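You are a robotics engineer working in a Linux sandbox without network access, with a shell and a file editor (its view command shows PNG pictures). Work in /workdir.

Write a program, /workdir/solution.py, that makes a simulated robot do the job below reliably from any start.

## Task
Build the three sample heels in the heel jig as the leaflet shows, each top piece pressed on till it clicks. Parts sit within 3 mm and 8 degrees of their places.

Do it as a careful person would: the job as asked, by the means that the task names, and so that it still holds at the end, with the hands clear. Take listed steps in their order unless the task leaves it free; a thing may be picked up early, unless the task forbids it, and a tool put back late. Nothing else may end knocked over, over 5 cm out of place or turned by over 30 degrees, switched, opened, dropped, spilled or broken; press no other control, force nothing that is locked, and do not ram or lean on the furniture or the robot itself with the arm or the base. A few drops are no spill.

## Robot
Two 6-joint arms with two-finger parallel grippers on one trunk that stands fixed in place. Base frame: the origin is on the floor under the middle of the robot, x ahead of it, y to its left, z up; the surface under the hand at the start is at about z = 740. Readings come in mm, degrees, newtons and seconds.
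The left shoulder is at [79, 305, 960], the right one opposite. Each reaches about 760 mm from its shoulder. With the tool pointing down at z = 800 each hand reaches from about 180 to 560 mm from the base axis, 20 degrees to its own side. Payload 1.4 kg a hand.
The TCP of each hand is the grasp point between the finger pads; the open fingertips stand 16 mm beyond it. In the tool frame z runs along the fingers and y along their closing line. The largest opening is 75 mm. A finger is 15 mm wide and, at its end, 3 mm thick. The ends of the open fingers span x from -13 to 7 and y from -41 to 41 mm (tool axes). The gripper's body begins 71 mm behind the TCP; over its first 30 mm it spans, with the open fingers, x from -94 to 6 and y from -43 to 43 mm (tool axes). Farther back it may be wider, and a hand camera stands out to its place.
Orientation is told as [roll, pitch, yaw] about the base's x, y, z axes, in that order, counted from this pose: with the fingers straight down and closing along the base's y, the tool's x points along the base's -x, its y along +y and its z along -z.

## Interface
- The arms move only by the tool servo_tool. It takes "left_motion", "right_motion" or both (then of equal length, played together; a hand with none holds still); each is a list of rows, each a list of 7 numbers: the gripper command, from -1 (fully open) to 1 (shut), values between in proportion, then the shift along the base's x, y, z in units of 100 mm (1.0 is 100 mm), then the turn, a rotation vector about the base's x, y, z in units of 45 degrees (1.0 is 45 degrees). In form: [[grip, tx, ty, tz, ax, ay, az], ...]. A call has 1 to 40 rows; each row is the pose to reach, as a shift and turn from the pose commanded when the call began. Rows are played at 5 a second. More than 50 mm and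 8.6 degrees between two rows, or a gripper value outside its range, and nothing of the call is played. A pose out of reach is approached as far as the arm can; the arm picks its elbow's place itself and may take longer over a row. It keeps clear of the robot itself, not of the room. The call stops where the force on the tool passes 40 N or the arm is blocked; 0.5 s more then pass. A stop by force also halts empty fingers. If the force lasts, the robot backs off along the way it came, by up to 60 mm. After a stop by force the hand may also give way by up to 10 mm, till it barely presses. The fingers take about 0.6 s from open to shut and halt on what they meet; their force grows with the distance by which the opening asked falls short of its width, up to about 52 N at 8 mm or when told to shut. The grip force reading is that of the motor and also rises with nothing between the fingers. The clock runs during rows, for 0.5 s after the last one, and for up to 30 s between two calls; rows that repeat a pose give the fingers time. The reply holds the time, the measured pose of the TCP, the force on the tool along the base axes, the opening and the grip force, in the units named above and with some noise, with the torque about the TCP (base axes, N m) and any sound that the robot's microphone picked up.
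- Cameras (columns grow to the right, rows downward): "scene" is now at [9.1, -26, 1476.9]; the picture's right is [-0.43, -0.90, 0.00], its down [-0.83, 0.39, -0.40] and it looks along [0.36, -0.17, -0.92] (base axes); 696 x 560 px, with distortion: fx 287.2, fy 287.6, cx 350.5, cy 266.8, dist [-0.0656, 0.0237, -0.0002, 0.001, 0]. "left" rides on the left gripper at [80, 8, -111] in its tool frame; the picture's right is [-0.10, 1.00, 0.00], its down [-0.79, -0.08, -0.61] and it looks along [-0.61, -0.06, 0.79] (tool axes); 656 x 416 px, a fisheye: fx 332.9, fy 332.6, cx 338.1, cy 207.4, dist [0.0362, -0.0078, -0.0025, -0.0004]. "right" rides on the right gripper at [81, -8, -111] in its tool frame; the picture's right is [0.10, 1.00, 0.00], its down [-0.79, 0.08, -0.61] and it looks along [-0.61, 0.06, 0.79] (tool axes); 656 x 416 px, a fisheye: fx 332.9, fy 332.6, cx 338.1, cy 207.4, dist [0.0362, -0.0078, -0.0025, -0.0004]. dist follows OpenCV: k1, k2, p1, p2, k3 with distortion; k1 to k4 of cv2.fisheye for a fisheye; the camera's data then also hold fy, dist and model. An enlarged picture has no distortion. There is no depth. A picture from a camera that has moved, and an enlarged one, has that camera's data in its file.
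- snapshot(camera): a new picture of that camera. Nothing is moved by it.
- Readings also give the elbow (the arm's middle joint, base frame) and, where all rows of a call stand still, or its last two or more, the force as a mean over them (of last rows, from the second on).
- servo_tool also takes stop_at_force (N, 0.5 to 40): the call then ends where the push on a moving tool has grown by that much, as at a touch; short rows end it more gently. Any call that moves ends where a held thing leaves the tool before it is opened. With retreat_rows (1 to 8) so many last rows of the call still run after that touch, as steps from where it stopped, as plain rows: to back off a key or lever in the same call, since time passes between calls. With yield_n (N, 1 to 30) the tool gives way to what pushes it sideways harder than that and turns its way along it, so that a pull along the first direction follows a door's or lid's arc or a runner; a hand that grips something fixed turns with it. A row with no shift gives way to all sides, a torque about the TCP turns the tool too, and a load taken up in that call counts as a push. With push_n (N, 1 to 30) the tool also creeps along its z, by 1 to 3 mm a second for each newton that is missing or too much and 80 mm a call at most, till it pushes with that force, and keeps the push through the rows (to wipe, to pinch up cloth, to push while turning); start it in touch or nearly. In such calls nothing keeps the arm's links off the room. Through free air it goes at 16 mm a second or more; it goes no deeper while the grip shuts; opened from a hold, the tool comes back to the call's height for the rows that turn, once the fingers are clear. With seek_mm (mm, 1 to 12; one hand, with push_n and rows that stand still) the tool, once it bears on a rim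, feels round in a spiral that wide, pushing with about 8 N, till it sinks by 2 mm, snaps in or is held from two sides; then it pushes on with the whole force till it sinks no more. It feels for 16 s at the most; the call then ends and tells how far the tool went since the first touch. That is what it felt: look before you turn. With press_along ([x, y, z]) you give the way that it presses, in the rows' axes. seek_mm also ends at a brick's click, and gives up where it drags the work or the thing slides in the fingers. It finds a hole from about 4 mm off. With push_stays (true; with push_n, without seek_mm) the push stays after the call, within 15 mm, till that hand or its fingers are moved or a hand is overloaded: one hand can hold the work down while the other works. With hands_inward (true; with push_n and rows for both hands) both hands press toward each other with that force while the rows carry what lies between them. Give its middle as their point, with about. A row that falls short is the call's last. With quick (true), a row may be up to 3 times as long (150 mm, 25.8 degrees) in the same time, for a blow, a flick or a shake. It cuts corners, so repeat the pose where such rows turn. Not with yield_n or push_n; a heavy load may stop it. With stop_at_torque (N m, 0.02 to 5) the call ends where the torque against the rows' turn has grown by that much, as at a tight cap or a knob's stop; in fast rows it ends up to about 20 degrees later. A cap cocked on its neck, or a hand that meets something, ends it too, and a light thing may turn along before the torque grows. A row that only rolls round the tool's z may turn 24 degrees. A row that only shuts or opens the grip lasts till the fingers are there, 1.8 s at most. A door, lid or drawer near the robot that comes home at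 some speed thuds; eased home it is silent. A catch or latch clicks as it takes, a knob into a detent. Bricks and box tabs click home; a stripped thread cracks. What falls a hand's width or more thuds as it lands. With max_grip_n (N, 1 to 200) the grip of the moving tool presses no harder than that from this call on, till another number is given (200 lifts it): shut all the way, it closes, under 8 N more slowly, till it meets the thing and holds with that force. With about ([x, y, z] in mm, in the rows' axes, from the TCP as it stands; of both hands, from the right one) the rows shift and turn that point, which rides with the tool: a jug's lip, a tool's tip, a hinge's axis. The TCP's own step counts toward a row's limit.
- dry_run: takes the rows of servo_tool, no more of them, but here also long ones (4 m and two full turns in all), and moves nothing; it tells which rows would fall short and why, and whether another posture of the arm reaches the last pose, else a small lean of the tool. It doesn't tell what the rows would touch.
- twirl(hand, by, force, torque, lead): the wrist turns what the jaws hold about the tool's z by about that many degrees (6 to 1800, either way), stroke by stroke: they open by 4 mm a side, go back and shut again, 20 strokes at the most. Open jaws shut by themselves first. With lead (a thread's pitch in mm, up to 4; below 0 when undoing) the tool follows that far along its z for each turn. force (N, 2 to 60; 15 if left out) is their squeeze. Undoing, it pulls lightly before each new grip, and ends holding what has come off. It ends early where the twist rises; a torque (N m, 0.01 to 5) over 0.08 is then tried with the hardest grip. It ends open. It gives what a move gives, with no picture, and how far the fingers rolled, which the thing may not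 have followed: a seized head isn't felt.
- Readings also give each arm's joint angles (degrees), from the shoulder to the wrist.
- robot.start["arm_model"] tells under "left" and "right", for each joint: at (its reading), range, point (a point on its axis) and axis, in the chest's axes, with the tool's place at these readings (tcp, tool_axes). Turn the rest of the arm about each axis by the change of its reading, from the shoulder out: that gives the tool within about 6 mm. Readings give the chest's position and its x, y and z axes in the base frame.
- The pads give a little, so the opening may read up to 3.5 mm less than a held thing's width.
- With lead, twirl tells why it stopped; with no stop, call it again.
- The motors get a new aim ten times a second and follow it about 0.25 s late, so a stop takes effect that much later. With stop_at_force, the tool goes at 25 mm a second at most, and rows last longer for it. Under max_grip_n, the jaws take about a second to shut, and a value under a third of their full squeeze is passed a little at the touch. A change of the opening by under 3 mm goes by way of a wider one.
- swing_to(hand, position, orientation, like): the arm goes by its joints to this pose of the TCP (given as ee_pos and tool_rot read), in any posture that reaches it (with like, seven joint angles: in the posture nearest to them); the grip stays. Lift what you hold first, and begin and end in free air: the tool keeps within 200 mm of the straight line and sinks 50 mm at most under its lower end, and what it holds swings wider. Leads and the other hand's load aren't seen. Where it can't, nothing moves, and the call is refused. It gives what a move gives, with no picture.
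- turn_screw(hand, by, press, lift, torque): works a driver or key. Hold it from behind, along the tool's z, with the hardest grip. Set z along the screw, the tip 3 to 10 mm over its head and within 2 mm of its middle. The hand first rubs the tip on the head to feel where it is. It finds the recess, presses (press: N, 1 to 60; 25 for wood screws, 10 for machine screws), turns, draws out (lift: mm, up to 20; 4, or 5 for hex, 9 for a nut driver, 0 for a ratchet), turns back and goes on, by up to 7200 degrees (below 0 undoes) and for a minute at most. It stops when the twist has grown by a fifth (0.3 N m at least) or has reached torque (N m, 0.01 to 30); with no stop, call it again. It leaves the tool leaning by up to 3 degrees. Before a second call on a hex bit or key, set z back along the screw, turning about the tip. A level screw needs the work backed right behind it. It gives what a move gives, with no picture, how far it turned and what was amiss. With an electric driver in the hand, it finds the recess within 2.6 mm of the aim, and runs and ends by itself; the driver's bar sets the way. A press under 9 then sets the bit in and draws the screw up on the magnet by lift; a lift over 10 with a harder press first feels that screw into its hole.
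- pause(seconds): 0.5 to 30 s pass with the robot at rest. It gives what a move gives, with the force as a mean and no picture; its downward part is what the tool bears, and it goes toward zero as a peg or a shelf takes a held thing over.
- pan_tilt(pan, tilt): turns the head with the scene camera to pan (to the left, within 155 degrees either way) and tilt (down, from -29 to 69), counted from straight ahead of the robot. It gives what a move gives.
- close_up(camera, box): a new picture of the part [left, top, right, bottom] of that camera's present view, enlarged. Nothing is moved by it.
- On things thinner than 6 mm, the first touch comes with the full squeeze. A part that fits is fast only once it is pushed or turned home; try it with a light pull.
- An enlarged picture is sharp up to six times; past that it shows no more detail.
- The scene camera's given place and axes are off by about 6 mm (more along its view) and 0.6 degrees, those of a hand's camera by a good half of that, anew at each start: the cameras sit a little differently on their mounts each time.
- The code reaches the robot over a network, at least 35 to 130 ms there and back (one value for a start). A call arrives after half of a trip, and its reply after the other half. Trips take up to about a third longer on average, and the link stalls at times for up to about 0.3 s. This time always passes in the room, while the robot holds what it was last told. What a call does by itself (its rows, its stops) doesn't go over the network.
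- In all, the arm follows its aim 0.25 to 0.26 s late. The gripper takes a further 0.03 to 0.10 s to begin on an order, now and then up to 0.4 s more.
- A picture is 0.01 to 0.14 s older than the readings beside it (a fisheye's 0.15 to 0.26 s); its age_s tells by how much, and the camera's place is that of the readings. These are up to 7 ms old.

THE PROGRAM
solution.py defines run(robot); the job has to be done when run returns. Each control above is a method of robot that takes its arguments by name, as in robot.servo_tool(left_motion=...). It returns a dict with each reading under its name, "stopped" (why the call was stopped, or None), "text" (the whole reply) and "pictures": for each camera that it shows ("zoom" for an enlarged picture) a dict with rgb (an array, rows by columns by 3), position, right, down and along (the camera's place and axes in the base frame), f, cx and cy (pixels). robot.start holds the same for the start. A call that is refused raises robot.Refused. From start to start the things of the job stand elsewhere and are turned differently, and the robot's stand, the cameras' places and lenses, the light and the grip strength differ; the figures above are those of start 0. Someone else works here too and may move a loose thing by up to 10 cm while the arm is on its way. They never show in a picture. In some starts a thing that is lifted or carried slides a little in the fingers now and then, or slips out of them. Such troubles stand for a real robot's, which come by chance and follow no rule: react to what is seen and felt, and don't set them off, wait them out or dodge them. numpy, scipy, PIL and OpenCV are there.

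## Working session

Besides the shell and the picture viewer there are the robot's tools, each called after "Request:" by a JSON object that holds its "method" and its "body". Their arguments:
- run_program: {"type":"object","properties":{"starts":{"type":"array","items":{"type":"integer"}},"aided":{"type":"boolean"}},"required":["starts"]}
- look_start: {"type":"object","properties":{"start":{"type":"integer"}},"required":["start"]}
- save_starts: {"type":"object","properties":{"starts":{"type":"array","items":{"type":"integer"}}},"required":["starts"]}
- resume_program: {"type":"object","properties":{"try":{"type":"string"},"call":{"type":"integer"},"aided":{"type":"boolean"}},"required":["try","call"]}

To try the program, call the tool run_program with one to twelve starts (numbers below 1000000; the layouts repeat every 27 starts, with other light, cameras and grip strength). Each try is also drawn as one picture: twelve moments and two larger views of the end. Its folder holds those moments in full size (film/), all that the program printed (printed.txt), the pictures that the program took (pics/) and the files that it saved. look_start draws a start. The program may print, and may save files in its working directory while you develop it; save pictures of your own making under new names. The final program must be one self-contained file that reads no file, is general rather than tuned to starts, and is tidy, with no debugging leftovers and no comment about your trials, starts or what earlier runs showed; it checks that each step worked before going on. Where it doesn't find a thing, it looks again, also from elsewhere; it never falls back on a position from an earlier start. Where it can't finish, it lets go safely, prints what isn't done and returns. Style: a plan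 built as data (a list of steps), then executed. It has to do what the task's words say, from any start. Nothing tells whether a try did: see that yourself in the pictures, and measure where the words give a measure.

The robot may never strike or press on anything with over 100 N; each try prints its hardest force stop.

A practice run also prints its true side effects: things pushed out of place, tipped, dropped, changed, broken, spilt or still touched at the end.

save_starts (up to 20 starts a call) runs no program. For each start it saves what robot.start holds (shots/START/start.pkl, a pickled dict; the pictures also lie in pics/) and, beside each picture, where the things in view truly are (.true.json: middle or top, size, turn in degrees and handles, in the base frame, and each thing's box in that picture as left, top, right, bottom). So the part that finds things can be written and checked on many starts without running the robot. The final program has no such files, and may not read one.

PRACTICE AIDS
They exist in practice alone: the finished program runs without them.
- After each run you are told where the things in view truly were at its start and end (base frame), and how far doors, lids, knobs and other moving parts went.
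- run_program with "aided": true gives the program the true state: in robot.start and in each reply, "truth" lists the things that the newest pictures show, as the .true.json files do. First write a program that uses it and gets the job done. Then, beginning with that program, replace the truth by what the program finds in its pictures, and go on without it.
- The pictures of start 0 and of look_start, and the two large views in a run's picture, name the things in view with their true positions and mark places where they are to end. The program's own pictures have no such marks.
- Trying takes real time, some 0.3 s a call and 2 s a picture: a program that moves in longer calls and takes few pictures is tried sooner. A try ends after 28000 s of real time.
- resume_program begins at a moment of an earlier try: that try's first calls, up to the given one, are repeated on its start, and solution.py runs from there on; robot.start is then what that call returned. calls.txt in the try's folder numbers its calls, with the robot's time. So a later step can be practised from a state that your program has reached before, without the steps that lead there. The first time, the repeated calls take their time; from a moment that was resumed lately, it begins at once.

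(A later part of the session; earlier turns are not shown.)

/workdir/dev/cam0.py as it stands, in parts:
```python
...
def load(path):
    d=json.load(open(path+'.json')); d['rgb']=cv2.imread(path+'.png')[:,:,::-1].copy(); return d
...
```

```bash
cd /workdir/dev; cat src/40_arm.py src/50_bench.py
```

```text
# ----------------------------------------------------------------------------------------- arms

WIDEST = 75.0
SLACK = np.array([0.25, 1.0, 0.2, 0.33, 0.3, 0.43])
STILL = np.array([0.03, 0.03, 0.04, 0.08, 0.08, 0.2])
# How far a hand may be from where it is believed to be: x, y, z and three turns.
UNSEEN_DOUBT = np.array([14.0, 14.0, 8.0, 4.0, 4.0, 4.0])
FAR_DOUBT = np.array([14.0, 14.0, 6.0, 2.0, 2.0, 2.0])
TRAVEL_DOUBT = np.array([5.0, 5.0, 3.0, 1.0, 1.0, 1.0])
NUDGE_DOUBT = np.array([2.0, 2.0, 2.0, 0.7, 0.7, 0.7])


def line(start, goal, stride, turn_stride=5.0):
    """Poses on the straight way from the start (left out) to the goal."""
    shift, turn = goal[:3, 3] - start[:3, 3], turn_of(goal @ inverse(start))
    count = int(max(1, np.ceil(length(shift) / stride), np.ceil(length(turn) / turn_stride)))
    poses = [pose(turn=turn * n / count) @ start for n in range(1, count + 1)]
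    for n, between in enumerate(poses, 1):
        between[:3, 3] = start[:3, 3] + shift * n / count
    return poses


def hand_balls(side, gap):
    """Balls (x, y, z, radius in the tool frame) that stand for the hand and the wrist."""
    rings = Fingers(gap).rings
    levels = [rings[:, n] + share * (rings[:, n + 1] - rings[:, n])
              for n in range(3) for share in (0, 0.33, 0.67)]
    fingers = np.concatenate(levels).reshape(-1, 3)
    body = [(x, y, z, 12) for x in (-82, -44, -6) for y in (-33, 0, 33) for z in (-80, -105)]
    camera = (80, 8 if side == 'left' else -8, -111, 21)
    return np.vstack([np.c_[fingers, np.zeros(len(fingers))], body, camera,
                      (35, 0, -115, 20), (-44, 0, -135, 33), (-44, 0, -175, 38)])


class Arm:
    """One arm: it knows its true pose as the camera last told it, and leads its sticky joints."""

    def __init__(self, robot, side):
        self.robot, self.side = robot, side
        self.read(robot.start)
        self.aim = self.reading
        self.lens = Picture(robot.start['pictures'][side])
        self.stated_mount = self.mount = inverse(self.reading) @ self.lens.pose
        self.correction, self.doubt, self.memory = np.zeros(6), UNSEEN_DOUBT, []
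        self.sag, self.slack, self.heading = np.zeros(6), SLACK, np.zeros(6)
        self.opening, self.load = WIDEST, None
        self.parked = self.measured = False

    def read(self, reply):
        self.reading = pose(reply[f'{self.side}_ee_pos'])
        self.reading[:3, :3] = Rotation.from_euler('xyz', reply[f'{self.side}_tool_rot'], degrees=True).as_matrix()
        self.reading = self.reading @ FINGERS_DOWN
        self.gap = reply[f'{self.side}_finger_gap']
        self.force = np.array(reply[f'{self.side}_ft_force'])
        self.reply = reply

    def twist(self, position, correction):
        outward = position - ARM_FOOT[self.side]
        return moved(lying(0, 0, np.degrees(np.arctan2(outward[1], outward[0]))), correction[3:])

    def true_pose(self, change=0.0):
        correction = self.correction + change
        true = pose(turn=self.twist(self.reading[:3, 3], correction)) @ self.reading
        true[:3, 3] = self.reading[:3, 3] + correction[:3]
        return true

    def as_read(self, true):
        position = true[:3, 3] - self.correction[:3]
        reading = pose(turn=-self.twist(position, self.correction)) @ true
        reading[:3, 3] = position
        return reading

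    def correct(self, change):
        self.correction, self.doubt = self.correction + change, NUDGE_DOUBT
        self.memory.append((self.true_pose(), self.correction))

    def recall(self, goal):
        """Takes up the correction that was found at poses like this one."""
        if self.memory:
            unlike = np.array([length((goal - hand)[:3, 3]) / 150 + length(turn_of(goal @ inverse(hand))) / 60
                               for hand, _ in self.memory])
            self.correction = np.average([found for _, found in self.memory], 0, (unlike + 0.2)**-4)
            self.doubt = np.minimum(TRAVEL_DOUBT * (1 + unlike.min()), FAR_DOUBT)

    def camera(self, change=0.0):
        """Takes the base frame into the hand camera's."""
        return inverse(self.true_pose(change) @ self.mount)

    def look(self, points, margin=15):
        """An enlarged picture of these points, given in the base frame."""
        box = self.lens.box(moved(self.camera(), points), margin)
        picture = Picture(self.robot.close_up(camera=self.side, box=box)['pictures']['zoom'])
        self.reading = picture.pose @ inverse(self.stated_mount)
        picture.pose = inverse(self.camera())
        return picture

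    def screens(self):
        """What hides things from the hand camera: the fingers and their load."""
        seen = inverse(self.mount)
        hiding = [(Fingers(self.gap).screen(), seen)]
        return hiding + ([(self.load.form, seen @ self.load.pose)] if self.load else [])

    def measure_mount(self):
        """Finds from the fingers' edges where the camera truly sits on the hand."""
        fingers = Fingers(self.gap)
        picture = self.look(moved(self.true_pose(), fingers.rings[:, :3].reshape(-1, 3)), 25)
        found = fit(picture, lambda x: [(fingers, inverse(self.mount) @ pose(x[:3], x[3:]))],
                    (3, 3, 3, 0.35, 0.35, 0.35))
        note('mount', self.side, found.values, found.quality)  #dev
        if found.quality > 0.6:
            self.mount, self.measured = inverse(pose(found.values[:3], found.values[3:])) @ self.mount, True

    def play(self, aims, **limits):
        """Sends the commanded pose through these poses. Tells whether all of them were played."""
        poses = [self.aim]
        for aim in aims:
            poses += line(poses[-1], aim, 48, 8.3)
        grip = 1 - 2 * self.opening / WIDEST
        for first in range(1, len(poses), 40):
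            chunk = poses[first:first + 40]
            rows = [[grip, *((aim - self.aim)[:3, 3] / 100), *(turn_of(aim @ inverse(self.aim)) / 45)] for aim in chunk]
            self.read(self.robot.servo_tool(**{f'{self.side}_motion': np.array(rows).tolist()}, **limits))
            self.aim, self.parked = chunk[-1], False
            if self.reply['stopped'] or 'sound' in self.reply['text'].lower() or limits: note('  TEXT', self.reply['stopped'], self.reply['text'].split('left_ee_pos')[0][:500].replace('\n', ' | ') + ' ... ' + self.reply['text'].split('head pan')[-1][:300].replace('\n', ' | '))  #dev
            if self.reply['stopped']:
                self.aim, self.heading = self.reading, np.zeros(6)
                return False
        return True

    def follow(self, path, learn=True, **limits):
        """Takes the hand through these true poses; each joint is led by what its friction takes."""
        first = joints = joints_for(self.side, self.reading)
        lead, heading, aims = joints_for(self.side, self.aim) - joints, np.zeros(6), []
        for true in path:
            wanted = joints_for(self.side, self.as_read(true))
            going = np.abs(wanted - joints) > STILL
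            heading = np.where(going, np.sign(wanted - joints), heading)
            lead = np.where(going, self.sag + heading * self.slack, lead)
            joints = np.where(going, wanted, joints)
            aims.append(hand_at(self.side, np.clip(joints + lead, JOINTS_LOW, JOINTS_HIGH)))
        done = self.play(aims + aims[-1:], **limits)
        surprise = np.abs(heading) * (joints_for(self.side, self.aim) - joints_for(self.side, self.reading) - lead)
        DEV['log'].append(dict(k='move', side=self.side, first=first, wanted=joints, lead=lead, heading=heading, got=joints_for(self.side, self.reading), learn=learn, t=self.reply['t']))  #dev
        note('  move', (self.true_pose() - path[-1])[:3, 3], turn_of(self.true_pose() @ inverse(path[-1])), 'F', self.force, 'sur', surprise, 'dq', joints - first)  #dev
        if done and learn:
            nearby = np.abs(joints - first).max() < 6
            reversal = nearby & (heading == -self.heading)
            self.slack = np.clip(self.slack + 0.2 * reversal * heading * surprise, 0.5 * SLACK, 1.6 * SLACK)
            self.sag = self.sag + surprise * (0.35 if nearby else 0.6)
        self.heading = np.where(heading != 0, heading, self.heading)
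        return done

    def move(self, goal, stride=12.0, **options):
        if not self.follow(line(self.true_pose(), goal, stride), **options):
            raise Trouble(f'the {self.side} arm was stopped: {self.reply["stopped"]}')

    def travel(self, goal, floor):
        """Goes to a far pose, keeping the hand above floor(points)."""
        balls = hand_balls(self.side, WIDEST)
        if self.load:
            balls = np.vstack([balls, np.c_[moved(self.load.pose, self.load.form.outline), 0 * self.load.form.outline[:, 0]]])

        def shortfall(hand):
            points = moved(hand, balls[:, :3])
            return max(0.0, (floor(points, balls[:, 3]) + balls[:, 3] - points[:, 2]).max())

        self.recall(goal)
        start = self.true_pose()
        ends = np.array([joints_for(self.side, raised(hand, shortfall(hand))) for hand in (start, goal)])
        count = int(max(np.abs(ends[1] - ends[0]).max() / 5, length((goal - start)[:3, 3]) / 30)) + 2
        path = [hand_at(self.side, joints) for joints in np.linspace(*ends, count)]
        for hand in path:
            hand[0, 3] = min(hand[0, 3], max(start[0, 3], goal[0, 3], 520))
        lifts = np.array([shortfall(hand) for hand in path])
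        steps = np.arange(count)
        lifts = (lifts - 12 * np.abs(steps[:, None] - steps)).max(1)
        path = [raised(hand, lift) for hand, lift in zip(path, lifts)]
        if not self.follow(line(start, path[0], 15) + path + line(path[-1], goal, 15)):
            raise Trouble(f'the {self.side} arm was stopped: {self.reply["stopped"]}')

    def press(self, force, rows=5, **options):
        """Pushes straight down with this force."""
        before = self.reading  #dev
        self.play([self.aim] * rows, push_n=force, press_along=[0, 0, -1], **options)
        note('  press', force, options, (self.reading - before)[:3, 3], turn_of(self.reading @ inverse(before)), 'F', self.force, 't', self.reply['t'])  #dev
        self.aim, self.heading = self.reading, np.zeros(6)

    def grip(self, opening):
        self.opening = min(opening, WIDEST)
        self.play([self.aim] * 3)
        note('  grip', opening, self.gap, self.reply[self.side + '_grip_force'])  #dev
# ---------------------------------------------------------------------------------------- bench

AREA_LOW, AREA_HIGH = np.array([120, -730]), np.array([900, 730])
TILES = [((x0, y0), (x1, y1)) for x0, x1 in ((140, 490), (410, 830))
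         for y0, y1 in ((-710, -180), (-265, 265), (180, 710))]
# The robot's own mounting plate: its front, its half width and its top.
STAND_FRONT, STAND_HALF, STAND_TOP = 165.0, 420.0, 895.0


@dataclass(eq=False)
class Part:
    """A part and its pose: in the base frame when loose, in the tool's when held, else in the jig's."""
    form: Form
    pose: np.ndarray
    doubt: float = 1.0


def rectangle(low, high, z):
    return np.array([(x, y, z) for x in (low[0], high[0]) for y in (low[1], high[1])], float)


class Bench:
    """What is known of the table: the jig, its stacks, the loose parts and the room between them."""

    def __init__(self):
        self.jig, self.loose = None, []
        self.stacks = {pocket: [] for pocket in POCKETS}
        self.bare = self.far_from_fixtures = None

    def built(self, but=None):
        return [Part(part.form, self.jig @ part.pose)
                for pocket, stack in self.stacks.items() if pocket != but for part in stack]

    def around(self, part):
        """All that stands on the table but this part."""
        return [Part(JIG, self.jig), *self.built(), *(other for other in self.loose if other is not part)]

    def place_for(self, pocket):
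        """Where the next part of this pocket goes, in the jig's frame."""
        stack = self.stacks[pocket]
        if not stack:
            return lying(*POCKETS[pocket], 0, POCKET_FLOOR)
        return raised(stack[0].pose, stack[0].form.height + LAYER * (len(stack) - 1))

    def shadows(self):
        """Convex bodies round the jig and what stands in it."""
        bodies = [moved(self.jig, JIG.corners * (1.04, 1.02, 1))]
        return bodies + [moved(part.pose, column(1.1 * part.form.outline, 0, part.form.top)) for part in self.built()]

    def find_jig(self, overview, zoom):
        view = TopView(overview, AREA_LOW, AREA_HIGH)
        covered = (view.seen & ~view.table).astype(np.float32)
        score = cv2.blur(covered, (250, 90)) - 1.5 * cv2.blur(covered, (340, 160))
        score[~view.seen] = -9
        spot = AREA_LOW + np.unravel_index(cv2.blur(score + 0.5 * cv2.blur(covered, (250, 90)), (9, 9)).argmax(), score.shape)
        _, rough = view.match(covered - view.table, JIG.corners + (0, 0, PLATE), spot, range(-30, 31, 2), 25)
        quality, jig = refined(zoom(rectangle(spot - (100, 190), spot + (100, 190), PLATE)), JIG, raised(rough, PLATE))
        note('jig', jig[:2, 3], yaw_of(jig), quality)  #dev
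        if quality < 0.55:
            raise Trouble('the jig was not found')
        self.jig = jig
        self.map_table(view)

    def map_table(self, view):
        """Notes how far each point is inside the table's edge, and how far from the leaflet and the bin."""
        _, labels, stats, _ = cv2.connectedComponentsWithStats(view.table.astype(np.uint8), connectivity=4)
        cells = cv2.findNonZero((labels == 1 + stats[1:, cv2.CC_STAT_AREA].argmax()).astype(np.uint8))
        top = cv2.fillConvexPoly(np.zeros(labels.shape, np.uint8), cv2.convexHull(cells), 1)
        others = top & ~view.table & ~view.shadow(self.shadows()[0], AREA_LOW, labels.shape)
        others[:int(self.jig[0, 3] - AREA_LOW[0])] = 0
        fixtures = cv2.morphologyEx(others, cv2.MORPH_OPEN, np.ones((45, 95), np.uint8))
        self.far_from_fixtures = cv2.distanceTransform(1 - fixtures, cv2.DIST_L2, 5)
        self.bare = cv2.distanceTransform(top & ~fixtures, cv2.DIST_L2, 5)

    def find_parts(self, pictures, wanted):
        """Lists as loose the wanted forms, each where it shows best. Returns those not found."""
        seen = []
        for picture, (low, high) in pictures:
            view = TopView(picture, np.subtract(low, 30), np.add(high, 30), self.shadows())
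            for form in dict.fromkeys(wanted):
                for score, place in view.sightings(form):
                    if self.lookup(self.bare, place[:3, 3]) > 10:
                        quality, place = refined(picture, form, place)
                        seen.append((score * quality, Part(form, place)))
        self.loose, missing = [], list(wanted)
        for score, part in sorted(seen, key=lambda entry: -entry[0]):
            apart = all(length((part.pose - other.pose)[:2, 3]) > 30 for other in self.loose)
            if score > 0.38 and apart and part.form in missing:
                self.loose.append(part)
                missing.remove(part.form)
                note('part', part.form.name, part.pose[:2, 3], yaw_of(part.pose), score)  #dev
        return missing

    @staticmethod
    def lookup(table, points):
        cells = np.clip(points[..., :2] - AREA_LOW, 0, np.subtract(table.shape, 1)).astype(int)
        return table[cells[..., 0], cells[..., 1]]

    @staticmethod
    def from_stand(points):
        return np.maximum(points[..., 0] - STAND_FRONT, np.abs(points[..., 1]) - STAND_HALF)

    def clearance(self, points, radii, things):
        """The least room between these balls and the things, the jig, the fixtures and the robot."""
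        heights = points[..., 2]
        room = [np.maximum(self.from_stand(points), heights - STAND_TOP),
                np.where(radii > 0, heights - TABLE, 99),
                self.lookup(self.far_from_fixtures, points) + 0.4 * np.maximum(heights - TABLE - 60, 0) - 8]
        for thing in things:
            local = moved(inverse(thing.pose), points)
            room.append(np.maximum(thing.form.distance(local), local[..., 2] - thing.form.height))
            if thing.form.pins:
                beside = length(np.maximum(np.abs(local[..., :2]) - (PIN_PLACES[1], 0), 0)) - PIN_RADIUS
                room.append(np.maximum(beside, local[..., 2] - thing.form.pins))
        return (np.min(room, 0) - radii).min(-1)

    def floor(self, points, radii):
        """The height that a travelling hand keeps above, at each of these points."""
        over_stand = self.from_stand(points) - radii < 20
        if self.jig is None:
            return np.where(over_stand, STAND_TOP + 15, TABLE + 110)
        tallest_loose = TABLE + max([part.form.top for part in self.loose], default=10)
        tallest_built = max([part.pose[2, 3] + part.form.top for part in self.built()], default=PLATE + JIG.height)
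        over_jig = JIG.distance(moved(inverse(self.jig), points)) - radii < 30
        level = np.where(over_jig, max(tallest_built, tallest_loose), tallest_loose) + 24
        return np.where(over_stand, STAND_TOP + 15, level)
```

```bash
cd /workdir/dev; cat src/60_routes.py src/70_job.py
```

```text
# --------------------------------------------------------------------------------------- routes

Grasp = namedtuple('Grasp', 'pose width opening cost')
Route = namedtuple('Route', 'cost side grasp spot')
LEANS = (-25, -12, 0, 10, 18, 25, 30, 35, 40, 45, 49)
# The hand's yaw against the part's, with what a grasp that is askew or lengthwise costs.
TURNS = {quarter + skew: abs(skew) * 0.5 + (quarter % 180 != 0)
         for quarter in (0, 90, 180, 270) for skew in (0, -12, 12, -24, 24)}
SPOTS = np.array([(x, y) for x in range(250, 600, 30) for y in range(-555, 560, 30)], float)
SPOT_YAWS = np.arange(-180, 180, 15)
PAD = np.array([-1.0, 0.0, 13.0])
HOVER = 70.0
REGRASP_COST, DETOUR_COST, BLOCKED = 25.0, 90.0, 1e4


def grasp_for(form, turn, lean):
    """The hand's pose in the part's frame. A seat is held high enough to clear its pocket's rim."""
    frame = lying(form.hub - 4, 0, turn)
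    rim = moved(inverse(frame), np.vstack([form.rim.points, form.outline]))
    between = rim[np.abs(rim[:, 0]) < 8, 1]
    hand = hand_pose((0, 0, 0), 0, lean)
    lowest = moved(hand, Fingers(0).rings[0, 0])[:, 2].min()
    hand[:3, 3] = -moved(hand, PAD)[0], (between.max() + between.min()) / 2, (6.8 if form.pins else 1.3) - lowest
    width = np.ptp(between)
    cost = TURNS[turn] + 0.15 * abs(lean - 10) + 0.6 * max(lean - 33, -lean, 0) + max(width - 60, 0)
    return Grasp(frame @ hand, width, min(width + 16, WIDEST), cost)


class Router:
    """Chooses the arm and the grasp for a part, and a spot to put it down on if it needs a new grasp."""

    def __init__(self, bench):
        self.bench, self.known = bench, {}

    def grasps(self, form, turns):
        for key in ((form, turn, lean) for turn in turns for lean in LEANS):
                self.known[key] = grasp_for(*key)
            yield self.known[key]

    def strain(self, side, hands):
        """What it costs the arm to reach each of these poses, and to hover over it."""
        room = np.minimum(*(joint_room(joints_for(side, raised(hands, lift))) for lift in (0, HOVER)))
        return np.where(room > 7, 0.025 * np.maximum(32 - room, 0)**2, BLOCKED)

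    def crowding(self, side, hands, grasp, things):
        """What it costs to stand with the open hand so near to other things."""
        balls = hand_balls(side, grasp.opening)
        points = np.swapaxes(hands[..., :3, :3] @ balls[:, :3].T, -1, -2) + hands[..., None, :3, 3]
        room = self.bench.clearance(points, balls[:, 3], things)
        return np.where(room > 1, 0.2 * np.maximum(12 - room, 0)**2, BLOCKED)

    def holds(self, form, place, turns, things):
        """The arms and grasps that can hold the form at this place, as routes."""
        routes = []
        for grasp in self.grasps(form, turns):
            for side in SIDES:
                cost = grasp.cost + self.strain(side, place @ grasp.pose)
                if cost < BLOCKED:
                    cost += self.crowding(side, place @ grasp.pose, grasp, things)
                    routes += [Route(cost, side, grasp, None)] if cost < BLOCKED else []
        return sorted(routes, key=lambda route: route.cost)

    def finishes(self, part, pocket):
        """The arms and grasps that can set the part into its pocket."""
        things = [other for other in self.bench.loose if other is not part] + self.bench.built(but=pocket)
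        return self.holds(part.form, self.bench.jig @ self.bench.place_for(pocket), (0,), things)

    def free_spots(self, things):
        points = np.c_[SPOTS, np.full(len(SPOTS), TABLE)]
        room = self.bench.clearance(points[:, None], np.zeros(1), things)
        room = np.minimum(room, self.bench.lookup(self.bench.bare, points))
        return SPOTS[room > min(90, np.sort(room)[-25])]

    def detour(self, starts, finishes, things):
        """The cheapest of these starts, with a spot from which one of the finishes can take the part."""
        spots = self.free_spots(things)
        places = np.array([lying(x, y, yaw, TABLE) for x, y in spots for yaw in SPOT_YAWS]).reshape(-1, 4, 4)
        if not (len(places) and starts):
            return None
        middle = DETOUR_COST + 0.1 * length(places[:, :2, 3] - (360, 0))
        legs = [np.array([route.cost + self.strain(route.side, places @ route.grasp.pose) for route in routes])
                .reshape(-1, len(places)) for routes in (starts, finishes)]
        rough = legs[0].min(0) + np.vstack([legs[1], middle]).min(0)
        chosen = np.argsort(rough)[:500]
        for leg, routes in zip(legs, (starts, finishes)):
            for costs, route in zip(leg, routes):
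                open_to = chosen[costs[chosen] < BLOCKED]
                if len(open_to):
                    costs[open_to] += self.crowding(route.side, places[open_to] @ route.grasp.pose, route.grasp, things)
        totals = (legs[0].min(0) + np.vstack([legs[1], middle]).min(0))[chosen]
        best = chosen[totals.argmin()]
        route = starts[legs[0][:, best].argmin()]._replace(cost=totals.min() + REGRASP_COST, spot=places[best])
        return route if totals.min() < BLOCKED else None

    def route(self, part, pocket, also=()):
        """The next move for this part on its way to the pocket, or None."""
        things = self.bench.around(part) + list(also)
        finishes = self.finishes(part, pocket)
        starts = self.holds(part.form, part.pose, TURNS, things)
        routes = [start._replace(cost=start.cost + finish.cost - start.grasp.cost)
                  for start in starts for finish in finishes if start.side == finish.side and start.grasp is finish.grasp]
        if min([route.cost for route in routes], default=BLOCKED) > REGRASP_COST + 10:
            routes.append(self.detour(starts[:14], finishes, things))
        return min(filter(None, routes), key=lambda route: route.cost, default=None)
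# ------------------------------------------------------------------------------------------ job

PARKED = {'left': hand_pose((150, 520, 935), 60, 0), 'right': hand_pose((150, -520, 935), -60, 0)}


def hover_over(hand, height):
    """A pose above this one, drawn back as far as the camera needs to see what is under the fingers."""
    return pose((*(-45 * hand[:2, 2]), height)) @ hand


def fingertips(hand, gap):
    return moved(hand, Fingers(gap).rings[:, 0].reshape(-1, 3))


class Job:
    def __init__(self, robot):
        self.robot = robot
        self.arms = {side: Arm(robot, side) for side in SIDES}
        self.bench = Bench()
        self.router = Router(self.bench)

    # Looking

    def park(self, arm):
        if not arm.parked:
            arm.travel(PARKED[arm.side], self.bench.floor)
            arm.parked = True

    def survey(self, wanted):
        for arm in self.arms.values():
            self.park(arm)
        self.robot.pan_tilt(pan=0, tilt=58)
        self.robot.pause(seconds=0.5)
        overview = Picture(self.robot.snapshot(camera='scene')['pictures']['scene'])

        def zoom(points):
            box = overview.box(moved(inverse(overview.pose), points), 0)
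            return Picture(self.robot.close_up(camera='scene', box=box)['pictures']['zoom'])

        if self.bench.jig is None:
            self.bench.find_jig(overview, zoom)
        return self.bench.find_parts([(zoom(rectangle(*tile, TABLE)), tile) for tile in TILES], wanted)

    def sight(self, arm, part):
        """Looks at a loose part, and learns from it where the hand is."""
        form, doubt = part.form, np.hypot(arm.doubt[0], part.doubt)
        picture = arm.look(moved(part.pose, column(form.outline * (1 + doubt / 10), 0, form.top)))
        DEV['tag'] = 'sight ' + form.name  #dev
        found = fit(picture, lambda x: [(form, arm.camera(x[:6]) @ part.pose @ lying(0, 0, x[6]))],
                    (doubt, doubt, *arm.doubt[2:], 1.5 + 0.2 * part.doubt), arm.screens())
        note('sight', form.name, found.values, found.quality, found.count)  #dev
        if found.quality < 0.65:
            raise Trouble(f'the {form.name} is not where it was')
        shift = np.r_[found.values[:2] * (part.doubt / doubt)**2, 0]
        arm.correct(found.values[:6] - np.r_[shift, 0, 0, 0])
        part.pose, part.doubt = pose(-shift) @ part.pose @ lying(0, 0, found.values[6]), 1.0

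    def sight_load(self, arm, picture):
        """Finds how the part sits between the fingers."""
        load, seen = arm.load, inverse(arm.mount)
        DEV['tag'] = 'load'  #dev
        found = fit(picture, lambda x: [(load.form, seen @ load.pose @ pose(x[:3], x[3:]))],
                    (3, 1, 2, 1.5, 3, 4), arm.screens()[:1])
        note('load', found.values, found.quality, found.count, 'gap', arm.gap)  #dev
        if found.quality < 0.5:
            raise Trouble(f'the {load.form.name} is not in the fingers as it should be')
        load.pose = load.pose @ pose(found.values[:3], found.values[3:])

    def sight_pocket(self, arm, pocket):
        """Looks at a pocket, its stack and the hand's load, and learns where the hand is."""
        bench, stack = self.bench, self.bench.stacks[pocket]
        middle = np.array(POCKETS[pocket])
        points = [moved(bench.jig, rectangle(middle - (32 if stack else 52, 34), middle + (40, 34), 0))]
        if arm.load:
            points.append(moved(arm.true_pose() @ arm.load.pose, column(arm.load.form.outline, 0, arm.load.form.top)))
        points += [moved(bench.jig @ part.pose, [(0, 0, part.form.top)]) for part in stack[:1]]
        picture = arm.look(np.vstack(points), 4 * arm.doubt[0] + 6)
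        if arm.load:
            self.sight_load(arm, picture)

        def bodies(x):
            jig = arm.camera(x[:6]) @ bench.jig
            base = jig @ stack[0].pose @ lying(*x[7:10], x[6]) @ inverse(stack[0].pose) if stack else None
            return [(JIG, jig)] + [(part.form, base @ (nudged(part.pose, x[7 + 3 * n:]) if n else part.pose))
                                   for n, part in enumerate(stack)]

        neighbours = [(part.form, arm.camera() @ part.pose) for part in bench.built(but=pocket)]
        DEV['tag'] = 'pocket ' + pocket  #dev
        found = fit(picture, bodies, (*arm.doubt, 0.7, *(0.6, 0.6, 1.5) * len(stack)), arm.screens() + neighbours)
        note('pocket', pocket, found.values, found.quality, found.count)  #dev
        if found.quality < 0.5:
            raise Trouble(f'the {pocket} pocket was not seen')
        back = inverse(arm.camera(found.values[:6]) @ bench.jig)
        for part, (_, place) in zip(stack, bodies(found.values)[1:]):
            part.pose = back @ place
        arm.correct(found.values[:6])
        if stack: note('  stack', *[np.r_[p.pose[:3, 3], yaw_of(p.pose)] for p in stack])  #dev
        DEV['log'].append(dict(k='look', side=arm.side, q=joints_for(arm.side, arm.reading), corr=arm.correction.copy(), load=arm.load and arm.load.pose.copy(), pocket=pocket))  #dev

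    # Handling

    def take_arm(self, side):
        for arm in self.arms.values():
            if arm.side != side:
                self.park(arm)
        return self.arms[side]

    def pick(self, arm, part, grasp):
        arm.opening = grasp.opening
        arm.travel(hover_over(part.pose @ grasp.pose, max(HOVER - 15, part.form.top + 30)), self.bench.floor)
        if not arm.measured:
            arm.measure_mount()
        self.sight(arm, part)
        over = raised(part.pose @ grasp.pose, part.form.height + 8)
        arm.follow(line(arm.true_pose(), raised(over, max(20, part.form.top - 10)), 15) + line(raised(over, max(20, part.form.top - 10)), over, 10))
        for _ in range(3):
            self.sight(arm, part)
            miss = inverse(raised(part.pose @ grasp.pose, part.form.height + 8)) @ arm.true_pose()
            if abs(miss[1, 3]) < min(3, (grasp.opening - grasp.width) / 4) and length(miss[:3, 3]) < 5:
                break
            arm.move(raised(part.pose @ grasp.pose, part.form.height + 8))
        for _ in range(3):
            arm.move(part.pose @ grasp.pose, 6)
            if abs((arm.true_pose() - part.pose @ grasp.pose)[2, 3]) < 1.0:
                break
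        held = inverse(arm.true_pose()) @ part.pose
        held[1, 3] = inverse(grasp.pose)[1, 3]
        arm.grip(0)
        if not grasp.width - 12 < arm.gap < grasp.width + 4:
            raise Trouble(f'the fingers did not close on the {part.form.name}')
        self.bench.loose.remove(part)
        arm.load = Part(part.form, held)

    def put_down(self, arm, spot):
        load = arm.load
        arm.travel(hover_over(spot @ inverse(load.pose), 35), self.bench.floor)
        self.sight_load(arm, arm.look(moved(arm.true_pose() @ load.pose, column(load.form.outline, 0, load.form.top)), 25))
        goal = spot @ inverse(load.pose)
        arm.move(raised(goal, 10))
        arm.move(raised(goal, -4), 4, learn=False)
        place = arm.true_pose() @ load.pose
        self.release(arm)
        self.bench.loose.append(Part(load.form, lying(*place[:2, 3], yaw_of(place), TABLE), arm.doubt[0]))
        arm.move(raised(arm.true_pose(), load.form.top + 15))

    def release(self, arm):
        arm.grip(arm.gap + 14)
        arm.load = None

    def hand_for(self, arm, pocket, height):
        """The hand's pose that holds its load this high over its place in the pocket."""
        return raised(self.bench.jig @ self.bench.place_for(pocket), height) @ inverse(arm.load.pose)

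    def misfit(self, arm, pocket):
        """The load's pose, seen from its place in the pocket."""
        return inverse(self.bench.jig @ self.bench.place_for(pocket)) @ arm.true_pose() @ arm.load.pose

    def insert(self, arm, step):
        pocket, stack = step.pocket, self.bench.stacks[step.pocket]
        entry = stack[0].form.pins - self.bench.place_for(pocket)[2, 3] if stack else JIG.height
        arm.travel(hover_over(self.hand_for(arm, pocket, entry), 28), self.bench.floor)
        self.sight_pocket(arm, pocket)
        arm.move(self.hand_for(arm, pocket, entry + 12))
        self.sight_pocket(arm, pocket)
        DEV['k'] = DEV.get('k', 0) + 1
        d = 2.5 * np.array([np.cos(DEV['k'] * 2.4), np.sin(DEV['k'] * 2.4), 0])
        arm.move(pose(d) @ self.hand_for(arm, pocket, entry + 2))
        for attempt in range(3):
            self.sight_pocket(arm, pocket)
            off = self.misfit(arm, pocket)
            note(' OFF', off[:3, 3] - (0, 0, entry), turn_of(off))  #dev
            arm.press(20 if step.action == 'cap' else 8, seek_mm=5)
            arm.doubt = NUDGE_DOUBT * 1.5
            self.sight_pocket(arm, pocket)
            off = self.misfit(arm, pocket)
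            note(' IN', off[:3, 3], turn_of(off), 'entry', entry)  #dev
            if off[2, 3] < 1.5:
                break
            if off[2, 3] < entry - 3 and step.action != 'cap':
                arm.move(self.hand_for(arm, pocket, -2), 4, learn=False)
                break
            if step.action == 'cap' and off[2, 3] < entry - 1:
                arm.press(30)
                break
            arm.move(self.hand_for(arm, pocket, entry + 8))
            self.sight_pocket(arm, pocket)
            arm.move(self.hand_for(arm, pocket, entry + 2))
        arm.grip(arm.gap + 14)
        self.sight_pocket(arm, pocket)  #dev
        off = self.misfit(arm, pocket)
        note(' DOWN', off[:3, 3], turn_of(off))  #dev
        arm.load = None
        stack.append(Part(step.form, self.bench.place_for(pocket)))
        arm.move(raised(arm.true_pose(), max(entry, step.form.top) + 12))

    def carry_out(self, step):
        for _ in range(4):
            options = [(self.router.route(part, step.pocket), part) for part in self.bench.loose if part.form is step.form]
            route, part = min((option for option in options if option[0]), key=lambda option: option[0].cost)
            note('== STEP', step.form.name, step.pocket, route.side, next(k[1:] for k, v in self.router.known.items() if v is route.grasp), part.pose[:2, 3], route.spot is not None and route.spot[:2, 3], route.cost)  #dev
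            arm = self.take_arm(route.side)
            self.pick(arm, part, route.grasp)
            if route.spot is None:
                return self.insert(arm, step)
            self.put_down(arm, route.spot)


def run(robot):
    job = Job(robot)
    try:
        print([form.name for form in job.survey([step.form for step in PLAN])])
        for step in PLAN:
            job.carry_out(step)
    except Trouble as trouble:
        print(trouble)
    finally:
        pickle.dump(DEV['log'], open('log.pkl', 'wb'))
```

View /workdir/start0/pics/000_scene.png

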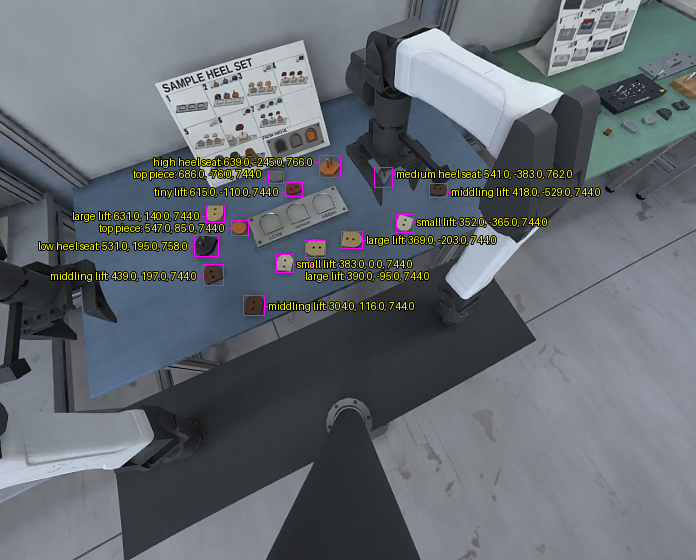

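```bash
cd /workdir; ls; ls runs runs/010_start3 | head -60; cut -c1-220 runs/010_start3/notes.txt | sed -n 18,90p; ls dev
```

```text
dev
pics
runs
shots
solution.py
start0
runs:
002_start0
003_start0
004_start0
005_start0
006_start0
007_start1
007_start19
008_start3
009_start3
010_start3
011_start3

runs/010_start3:
calls.txt
film
film.png
fit001.jpg
fit002.jpg
fit003.jpg
fit004.jpg
fit005.jpg
fit006.jpg
fit007.jpg
fit008.jpg
fit009.jpg
fit010.jpg
fit011.jpg
fit012.jpg
fit013.jpg
fit014.jpg
fit015.jpg
fit016.jpg
fit017.jpg
fit018.jpg
fit019.jpg
fit020.jpg
fit021.jpg
fit022.jpg
fit023.jpg
fit024.jpg
fit025.jpg
fit026.jpg
fit027.jpg
fit028.jpg
fit029.jpg
fit030.jpg
fit031.jpg
fit032.jpg
fit033.jpg
fit034.jpg
fit035.jpg
fit036.jpg
fit037.jpg
fit038.jpg
fit039.jpg
fit040.jpg
log.pkl
notes.txt
pics
[7] part medium heel seat [ 376.86 -483.09] 22.60 0.72
[7] == STEP low heel seat LOW right (0, 10) [ 294.44 -112.05] False 23.64
[7]   move [2.41 1.9  1.05] [ 0.48 -0.16 -0.33] F [0.3 0.  1.3] sur [ 0.16 -0.11  0.44  0.11 -0.28 -0.15] dq [ 106.41   12.36    9.12  -18.7     9.74 -104.32]
[8] mount right [-1.49 -2.74  9.93  0.02  0.12  0.12] 1.00
[9] sight low heel seat [  3.54 -15.94  -2.77  -0.75   3.19  -1.82   0.08  -0.08   0.51] 0.96 159
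[9]   move [-0.31  1.22 -0.37] [-0.17  0.1  -0.11] F [-0.2 -0.7  2.6] sur [-0.24 -0.29  0.33 -0.17  0.04 -0.35] dq [  3.61   4.33   6.32 -13.48   0.3    0.9 ]
[10] sight low heel seat [ 0.58 -1.01 -0.39 -0.04 -0.04  0.01  0.25 -0.15 -0.11] 0.97 159
[10]   move [ 0.61 -1.04  0.19] [ 0.   -0.05 -0.12] F [ 0.  -0.4  2.1] sur [ 0.2   0.09 -0.1   0.03  0.    0.  ] dq [-0.21  3.58  1.53 -5.13  0.    0.  ]
[10]   grip 0 54.60 54.50
[10]   move [ 0.39 -0.37  1.  ] [-0.04  0.23  0.26] F [0.4 0.4 0.2] sur [ 0.09 -0.25  0.71 -0.64 -0.15  0.34] dq [ -7.12  34.1  -71.91  26.54 -15.   143.73]
[11] load [-2.35  0.09  0.16  0.13  0.13 -0.2 ] 0.91 135 gap 54.60
[11] pocket LOW [-4.11  6.41 -1.67  1.21 -0.56  0.16  0.  ] 1.00 127
[11]   move [-0.1   0.19 -2.62] [ 0.18 -0.13  0.09] F [-9.  -6.1 -0.1] sur [ 0.    0.11 -0.83  0.   -0.09  0.08] dq [-0.91  3.73 -3.54  0.   -1.41 -0.93]
[12] load [-0.07 -0.01  0.14  0.05  0.15  0.02] 0.87 135 gap 54.60
[12] pocket LOW [-0.83  0.27 -0.37  0.31  0.21  0.05  0.  ] 1.00 98
[12]  OFF [ 0.13 -0.13  9.83] [0.33 0.23 0.04]
[12]   move [0.27 1.33 0.64] [ 0.09 -0.12  0.31] F [1.  1.3 0.9] sur [-0.11 -0.08  0.29 -0.05 -0.03  0.  ] dq [ 0.17  0.31  0.51 -0.82 -0.44  0.  ]
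[13] load [-0.06 -0.01  0.06 -0.01  0.06  0.  ] 0.87 135 gap 54.60
[13] pocket LOW [ 2.24 -1.93  0.29 -0.2   0.2  -0.16  0.  ] 1.00 97
[13]  OFF [ 2.67 -0.84  6.28] [-0.22 -0.02  0.09]
[13]   move [-1.22 -1.3  -1.81] [-0.04  0.17 -0.31] F [ 4.2  3.5 -1.7] sur [ 0.06  0.2  -0.8   0.41 -0.02 -0.25] dq [ 0.17 -0.46  1.67 -1.28  0.16  0.29]
[14] load [-0.36  0.03  0.22  0.07 -0.11 -0.09] 0.92 135 gap 54.60
[14] pocket LOW [-0.04 -0.76 -1.29 -0.03 -0.02 -0.05  0.  ] 0.97 95
[14]  OFF [-1.37 -2.37  0.55] [ 0.01  0.04 -0.44]
[14]   move [-1.17 -1.57  0.42] [-0.07  0.23  0.03] F [-6.3 -4.6  0.2] sur [ 0.09  0.32 -0.52 -0.02 -0.    0.11] dq [ 0.15  0.59 -1.71  1.07  0.   -0.3 ]
[14]   move [ 0.53 -0.17  4.82] [-0.15 -0.36  0.23] F [-8.1 -7.   2.2] sur [-0.07  0.56  0.02 -0.35  0.31  0.  ] dq [ 0.09  1.09  0.32 -1.62 -0.09  0.  ]
[15] load [ 0.4  -0.03 -0.25 -0.06  0.16  0.1 ] 0.87 135 gap 54.60
[15] pocket LOW [ 0.45  0.06  1.55  0.01 -0.21 -0.1   0.  ] 0.99 96
[15]  IN [ 2.04 -0.26  4.36] [ 0.01 -0.42  0.19] entry 5.00
[15]   move [1.55 0.3  6.22] [ 0.1  -0.37  0.17] F [-2.1 -1.8  3.2] sur [ 0.03  0.53  0.41 -0.55  0.1   0.22] dq [ 0.06  0.56  0.39 -0.56  0.19  0.29]
[16] load [ 0.04  0.01 -0.03  0.04 -0.03  0.01] 0.80 135 gap 54.60
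[16] pocket LOW [ 0.09 -0.31  0.25 -0.12  0.04  0.06  0.  ] 0.97 96
[16]  DOWN [ 2.09 -0.18  4.31] [ 0.03 -0.45  0.22]
[16]   grip 68.60 68.80 0.10
[16]   move [0.6 0.5 2.5] [ 0.29 -0.2   0.06] F [-0.1  0.6 -1.4] sur [ 0.    0.31 -0.05  0.07 -0.    0.  ] dq [ 0.   -2.74 -5.78  8.52  0.    0.  ]
[17] pocket LOW [-0.37  0.85 -1.64  0.06  0.3  -0.11 -0.3  -0.36 -0.27  0.01] 0.94 256
[17]   stack [ 1.64 84.73  1.2   0.01]
[17] == STEP medium heel seat MEDIUM right (0, 10) [ 376.86 -483.09] False 0.00
[17]   move [ 2.63 -0.95  3.78] [-0.62 -0.76  0.03] F [ 4.2 -0.7 -0.3] sur [-0.14  0.62  0.01  0.35  0.18 -0.08] dq [-63.26 -36.96  59.91 -20.01  13.6  -84.53]
[18] sight medium heel seat [-3.8  21.25  0.61  0.93  0.16 -0.16 -0.06 -0.26  0.4 ] 0.93 175
[18]   move [-0.62 -0.05 -2.16] [0.37 0.23 0.01] F [-0.3  0.1  1.5] sur [ 0.14 -0.46  0.21 -0.14 -0.22  0.12] dq [-1.47 10.14 -0.58 -8.4  -0.54 -2.14]
[19] sight medium heel seat [ 1.65  1.14  1.09 -0.63  0.35 -0.02 -0.49 -0.1   0.03] 0.87 169
[19]   move [-0.76  0.88 -1.92] [0.1  0.21 0.2 ] F [-1.8  0.7  0.9] sur [-0.07 -0.25 -0.12  0.12  0.01  0.13] dq [-0.47  2.27  2.26 -5.22  0.46 -0.48]
[19]   move [0.34 0.28 1.28] [ 0.   -0.05  0.16] F [ 1.3 -0.8 -1.7] sur [-0.05  0.19  0.04 -0.21 -0.   -0.  ] dq [-0.07 -0.25 -0.12  0.12  0.    0.  ]
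[19]   move [ 1.24 -0.32  0.18] [-0.19 -0.35  0.19] F [0.5 1.3 0.3] sur [-0.04  0.09 -0.14  0.42 -0.    0.  ] dq [-0.05  0.19  0.04 -0.21  0.    0.  ]
[19]   grip 0 54.60 55.50
[19]   move [-0.96  0.43 -1.22] [-0.26  0.17  0.17] F [0.1 0.2 1.3] sur [-0.16 -0.21  0.1  -0.15  0.16  0.03] dq [ 57.28  11.79 -32.69  18.43 -12.55  79.51]
[20] load [ 0.56 -0.    0.15 -0.41  0.43 -0.04] 0.89 148 gap 54.60
[20] pocket MEDIUM [-0.43  1.77  1.25 -0.02 -0.34 -0.09  0.  ] 0.99 192
[20]   move [-4.06 -1.44 -2.53] [-0.32  0.69 -0.23] F [-4.4 -1.6  0.1] sur [-0.06 -0.   -0.59 -0.2   0.04 -0.3 ] dq [-0.89  2.52 -0.53 -2.51  0.46 -0.84]
[21] load [-0.04  0.04  0.06  0.11  0.01  0.05] 0.86 148 gap 54.60
[21] pocket MEDIUM [-1.01  1.97 -0.17 -0.1   0.15  0.16  0.  ] 0.93 88
[21]  OFF [-5.24  0.42  9.85] [-0.34  0.79  0.02]
[21]   move [ 0.59 -1.37 -0.85] [ 0.04 -0.2  -0.14] F [ 1.4  0.7 -0.6] sur [ 0.16  0.12 -0.44  0.52  0.    0.04] dq [-0.32  0.58  0.16 -1.62  0.   -0.31]
[22] load [ 0.22  0.04 -0.22 -0.   -0.18 -0.18] 0.90 148 gap 54.60
[22] pocket MEDIUM [ 0.22 -0.26  0.05  0.01 -0.06 -0.    0.  ] 0.97 85
[22]  OFF [ 1.05 -1.53  4.28] [ 0.11 -0.38 -0.38]
[22]   move [-2.85 -0.99 -2.72] [-0.22  0.57  0.01] F [-4.3 -1.8 -0.3] sur [-0.03 -0.18 -0.32 -0.12 -0.05  0.  ] dq [ 0.21  0.47 -0.57  0.48  0.09  0.  ]
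[23] load [-0.22 -0.03  0.24  0.02  0.16  0.19] 0.87 147 gap 54.60
[23] pocket MEDIUM [ 0.6  -1.48 -0.13  0.08 -0.01 -0.08  0.  ] 0.98 82
[23]  OFF [-2.55 -2.57  0.81] [-0.04  0.75  0.07]
[23]   move [ 1.   -0.81 -0.01] [ 0.07 -0.04 -0.12] F [ 0.3  0.4 -2.4] sur [ 0.16 -0.06  0.1   0.02 -0.05  0.03] dq [ 0.25 -0.17 -0.21 -0.3  -0.34  0.27]
[23]   move [2.6  0.29 5.89] [ 0.16 -0.64 -0.1 ] F [-1.8 -1.2  3.1] sur [ 0.07  0.66  0.2  -0.21  0.   -0.  ] dq [ 0.16  0.96  0.69 -1.58  0.    0.  ]
[24] load [ 0.08 -0.04 -0.09 -0.08 -0.02  0.05] 0.87 148 gap 54.60
[24] pocket MEDIUM [ 0.36 -0.68  0.47  0.06 -0.08 -0.07  0.  ] 1.00 83
[24]  IN [ 3.66 -0.45  4.53] [ 0.2  -0.67 -0.14] entry 5.00
[24]   move [3.03 0.21 6.18] [ 0.17 -0.6  -0.12] F [-1.5 -1.   4. ] sur [ 0.11  0.59  0.4  -0.37  0.11 -0.  ] dq [ 0.21  0.7   0.27 -0.27  0.09  0.  ]
[25] load [-0.01  0.03 -0.03  0.02 -0.03 -0.1 ] 0.89 148 gap 54.60
[25] pocket MEDIUM [ 0.37 -0.63  0.02 -0.08  0.01  0.05  0.  ] 0.98 84
[25]  DOWN [ 3.69 -0.36  4.49] [ 0.15 -0.66 -0.19]
[25]   grip 68.60 68.80 0.10
[25]   move [1.3 0.8 2.2] [ 0.39 -0.3   0.08] F [ 0.  -0.9 -1.1] sur [ 0.    0.22  0.09  0.13 -0.    0.  ] dq [ 0.   -4.74 -4.91  9.65  0.    0.  ]
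[26] pocket MEDIUM [-0.72  0.91 -1.85  0.37  0.07  0.43  0.23 -0.05  0.06  0.33] 0.70 268
__pycache__
base0.py
build.py
cal0.py
cal1.py
cal2.py
cal3.py
cal4.py
cal5.py
cal6.py
cal7.py
cal8.py
cam0.py
ed.py
kin.py
lib.py
plot.py
sheet.py
src
stat1.py
t_plan.py
t_survey.py
x_joint.py
x_survey.py
```

```bash
cd /workdir/dev; cat x_joint.py; cat build.py ed.py; ls ../runs/009_start3 | head; head -5 ../runs/009_start3/calls.txt | cut -c1-300; python3 - <<'E'
import pickle
s=pickle.load(open('/workdir/shots/3/start.pkl','rb'))
print(s.keys()); print(s['text'][:1500])
E
```

```text
def run(robot):
    job=Job(robot); a=job.arms['right']; job.park(job.arms['left'])
    a.travel(hand_pose((500,-60,850),0,20),job.bench.floor)
    q=joints_for('right',a.aim); log=[]
    def step(d,rows=1,hold=1,tag=''):
        nonlocal q
        a.play([hand_at('right',q+d*(i+1)/rows) for i in range(rows)]+[hand_at('right',q+d)]*hold); q=q+d
        log.append((tag,q.copy(),joints_for('right',a.reading),a.force))
    u=np.array([.1,.3,.2,.2,.15,.2])
    for s,n in((1,16),(-1,22),(1,22)):
        for i in range(n): step(s*u,tag='all')
    for i in range(6): step(0*u,tag='still')
    for j in(3,2):
        for s,n in((-1,12),(1,12)):
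            for i in range(n): step(s*u*np.eye(6)[j],tag='j%d'%j)
    for i in range(12): step(u*3,rows=3,tag='big')
    for i in range(12): step(-u*3,rows=6,hold=3,tag='bigslow')
    pickle.dump(log,open('log.pkl','wb'))
import sys, glob, re, os
os.chdir(os.path.dirname(os.path.abspath(__file__)))
def build(final=False, extra=None, upto='99'):
    out=[]
    for f in sorted(glob.glob('src/*.py')):
        if os.path.basename(f)[:2]>upto: continue
        t=open(f).read()
        if final:
            t=re.sub(r'(?ms)^ *#dev\{.*?#dev\}\n','',t)
            t=''.join(l for l in t.splitlines(True) if not l.rstrip().endswith('#dev'))
        out.append(t.strip('\n')+'\n')
    if extra: out.append(open(extra).read())
    return re.sub(r'\n{4,}','\n\n\n','\n\n'.join(out))
if __name__=='__main__':
    a=sys.argv[1:]
    t=build(final='final' in a, extra=next((x for x in a if x.endswith('.py')),None))
    open('lib.py','w').write(build())
    if 'lib' not in a: open('../solution.py','w').write(t)
    compile(t,'solution.py','exec'); print(len(t.splitlines()),'lines')
def sub(f,*pairs):
    f='/workdir/dev/src/'+f; t=open(f).read()
    for a,b in zip(pairs[::2],pairs[1::2]):
        assert t.count(a)>=1,(f,a); t=t.replace(a,b)
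    open(f,'w').write(t)
def between(f,a,b,new):
    f='/workdir/dev/src/'+f; t=open(f).read(); i=t.index(a); j=t.index(b,i) if b else len(t)
    open(f,'w').write(t[:i]+new+t[j:])
calls.txt
film
film.png
log.pkl
notes.txt
pics
printed.txt
solution.py
1 3.9 s servo_tool
2 8.3 s servo_tool
3 9.4 s servo_tool
4 10.4 s servo_tool
5 11.5 s servo_tool
dict_keys(['stopped', 'text', 't', 'left_ee_pos', 'left_tool_rot', 'left_ft_force', 'left_wrist_torque', 'left_finger_gap', 'left_grip_force', 'left_joint angles', 'left_elbow', 'right_ee_pos', 'right_tool_rot', 'right_ft_force', 'right_wrist_torque', 'right_finger_gap', 'right_grip_force', 'right_joint angles', 'right_elbow', 'chest position', 'chest axes', 'head pan, tilt', 'pictures', 'arm_model'])
t: 0.0
left_ee_pos: [315.4, 347.3, 952.5]
left_tool_rot: [0.6, 0.7, 0.1]
left_ft_force: [0.4, 0.0, -0.5]
left_wrist_torque: [-0.05, -0.01, 0.0]
left_finger_gap: 75.0
left_grip_force: 0.1
left_joint angles: [-8.6, 7.7, 0.0, 102.8, 70.1, 90.7, -8.5]
left_elbow: [115.1, 307.8, 1222.0]
right_ee_pos: [249.3, -367.2, 956.2]
right_tool_rot: [0.2, -0.4, 0.8]
right_ft_force: [-0.3, 0.3, 1.0]
right_wrist_torque: [0.0, 0.01, 0.02]
right_finger_gap: 75.0
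right_grip_force: 0.0
right_joint angles: [-16.1, -6.5, 0.0, 116.1, 70.1, 89.7, -16.9]
right_elbow: [50.9, -297.0, 1222.0]
chest position: [-0.1, 0.0, 959.8]
chest axes: [[1.0, 0.0, 0.0], [0.0, 1.0, 0.0], [0.0, 0.0, 1.0]]
head pan, tilt: [-12.2, 63.5]
```

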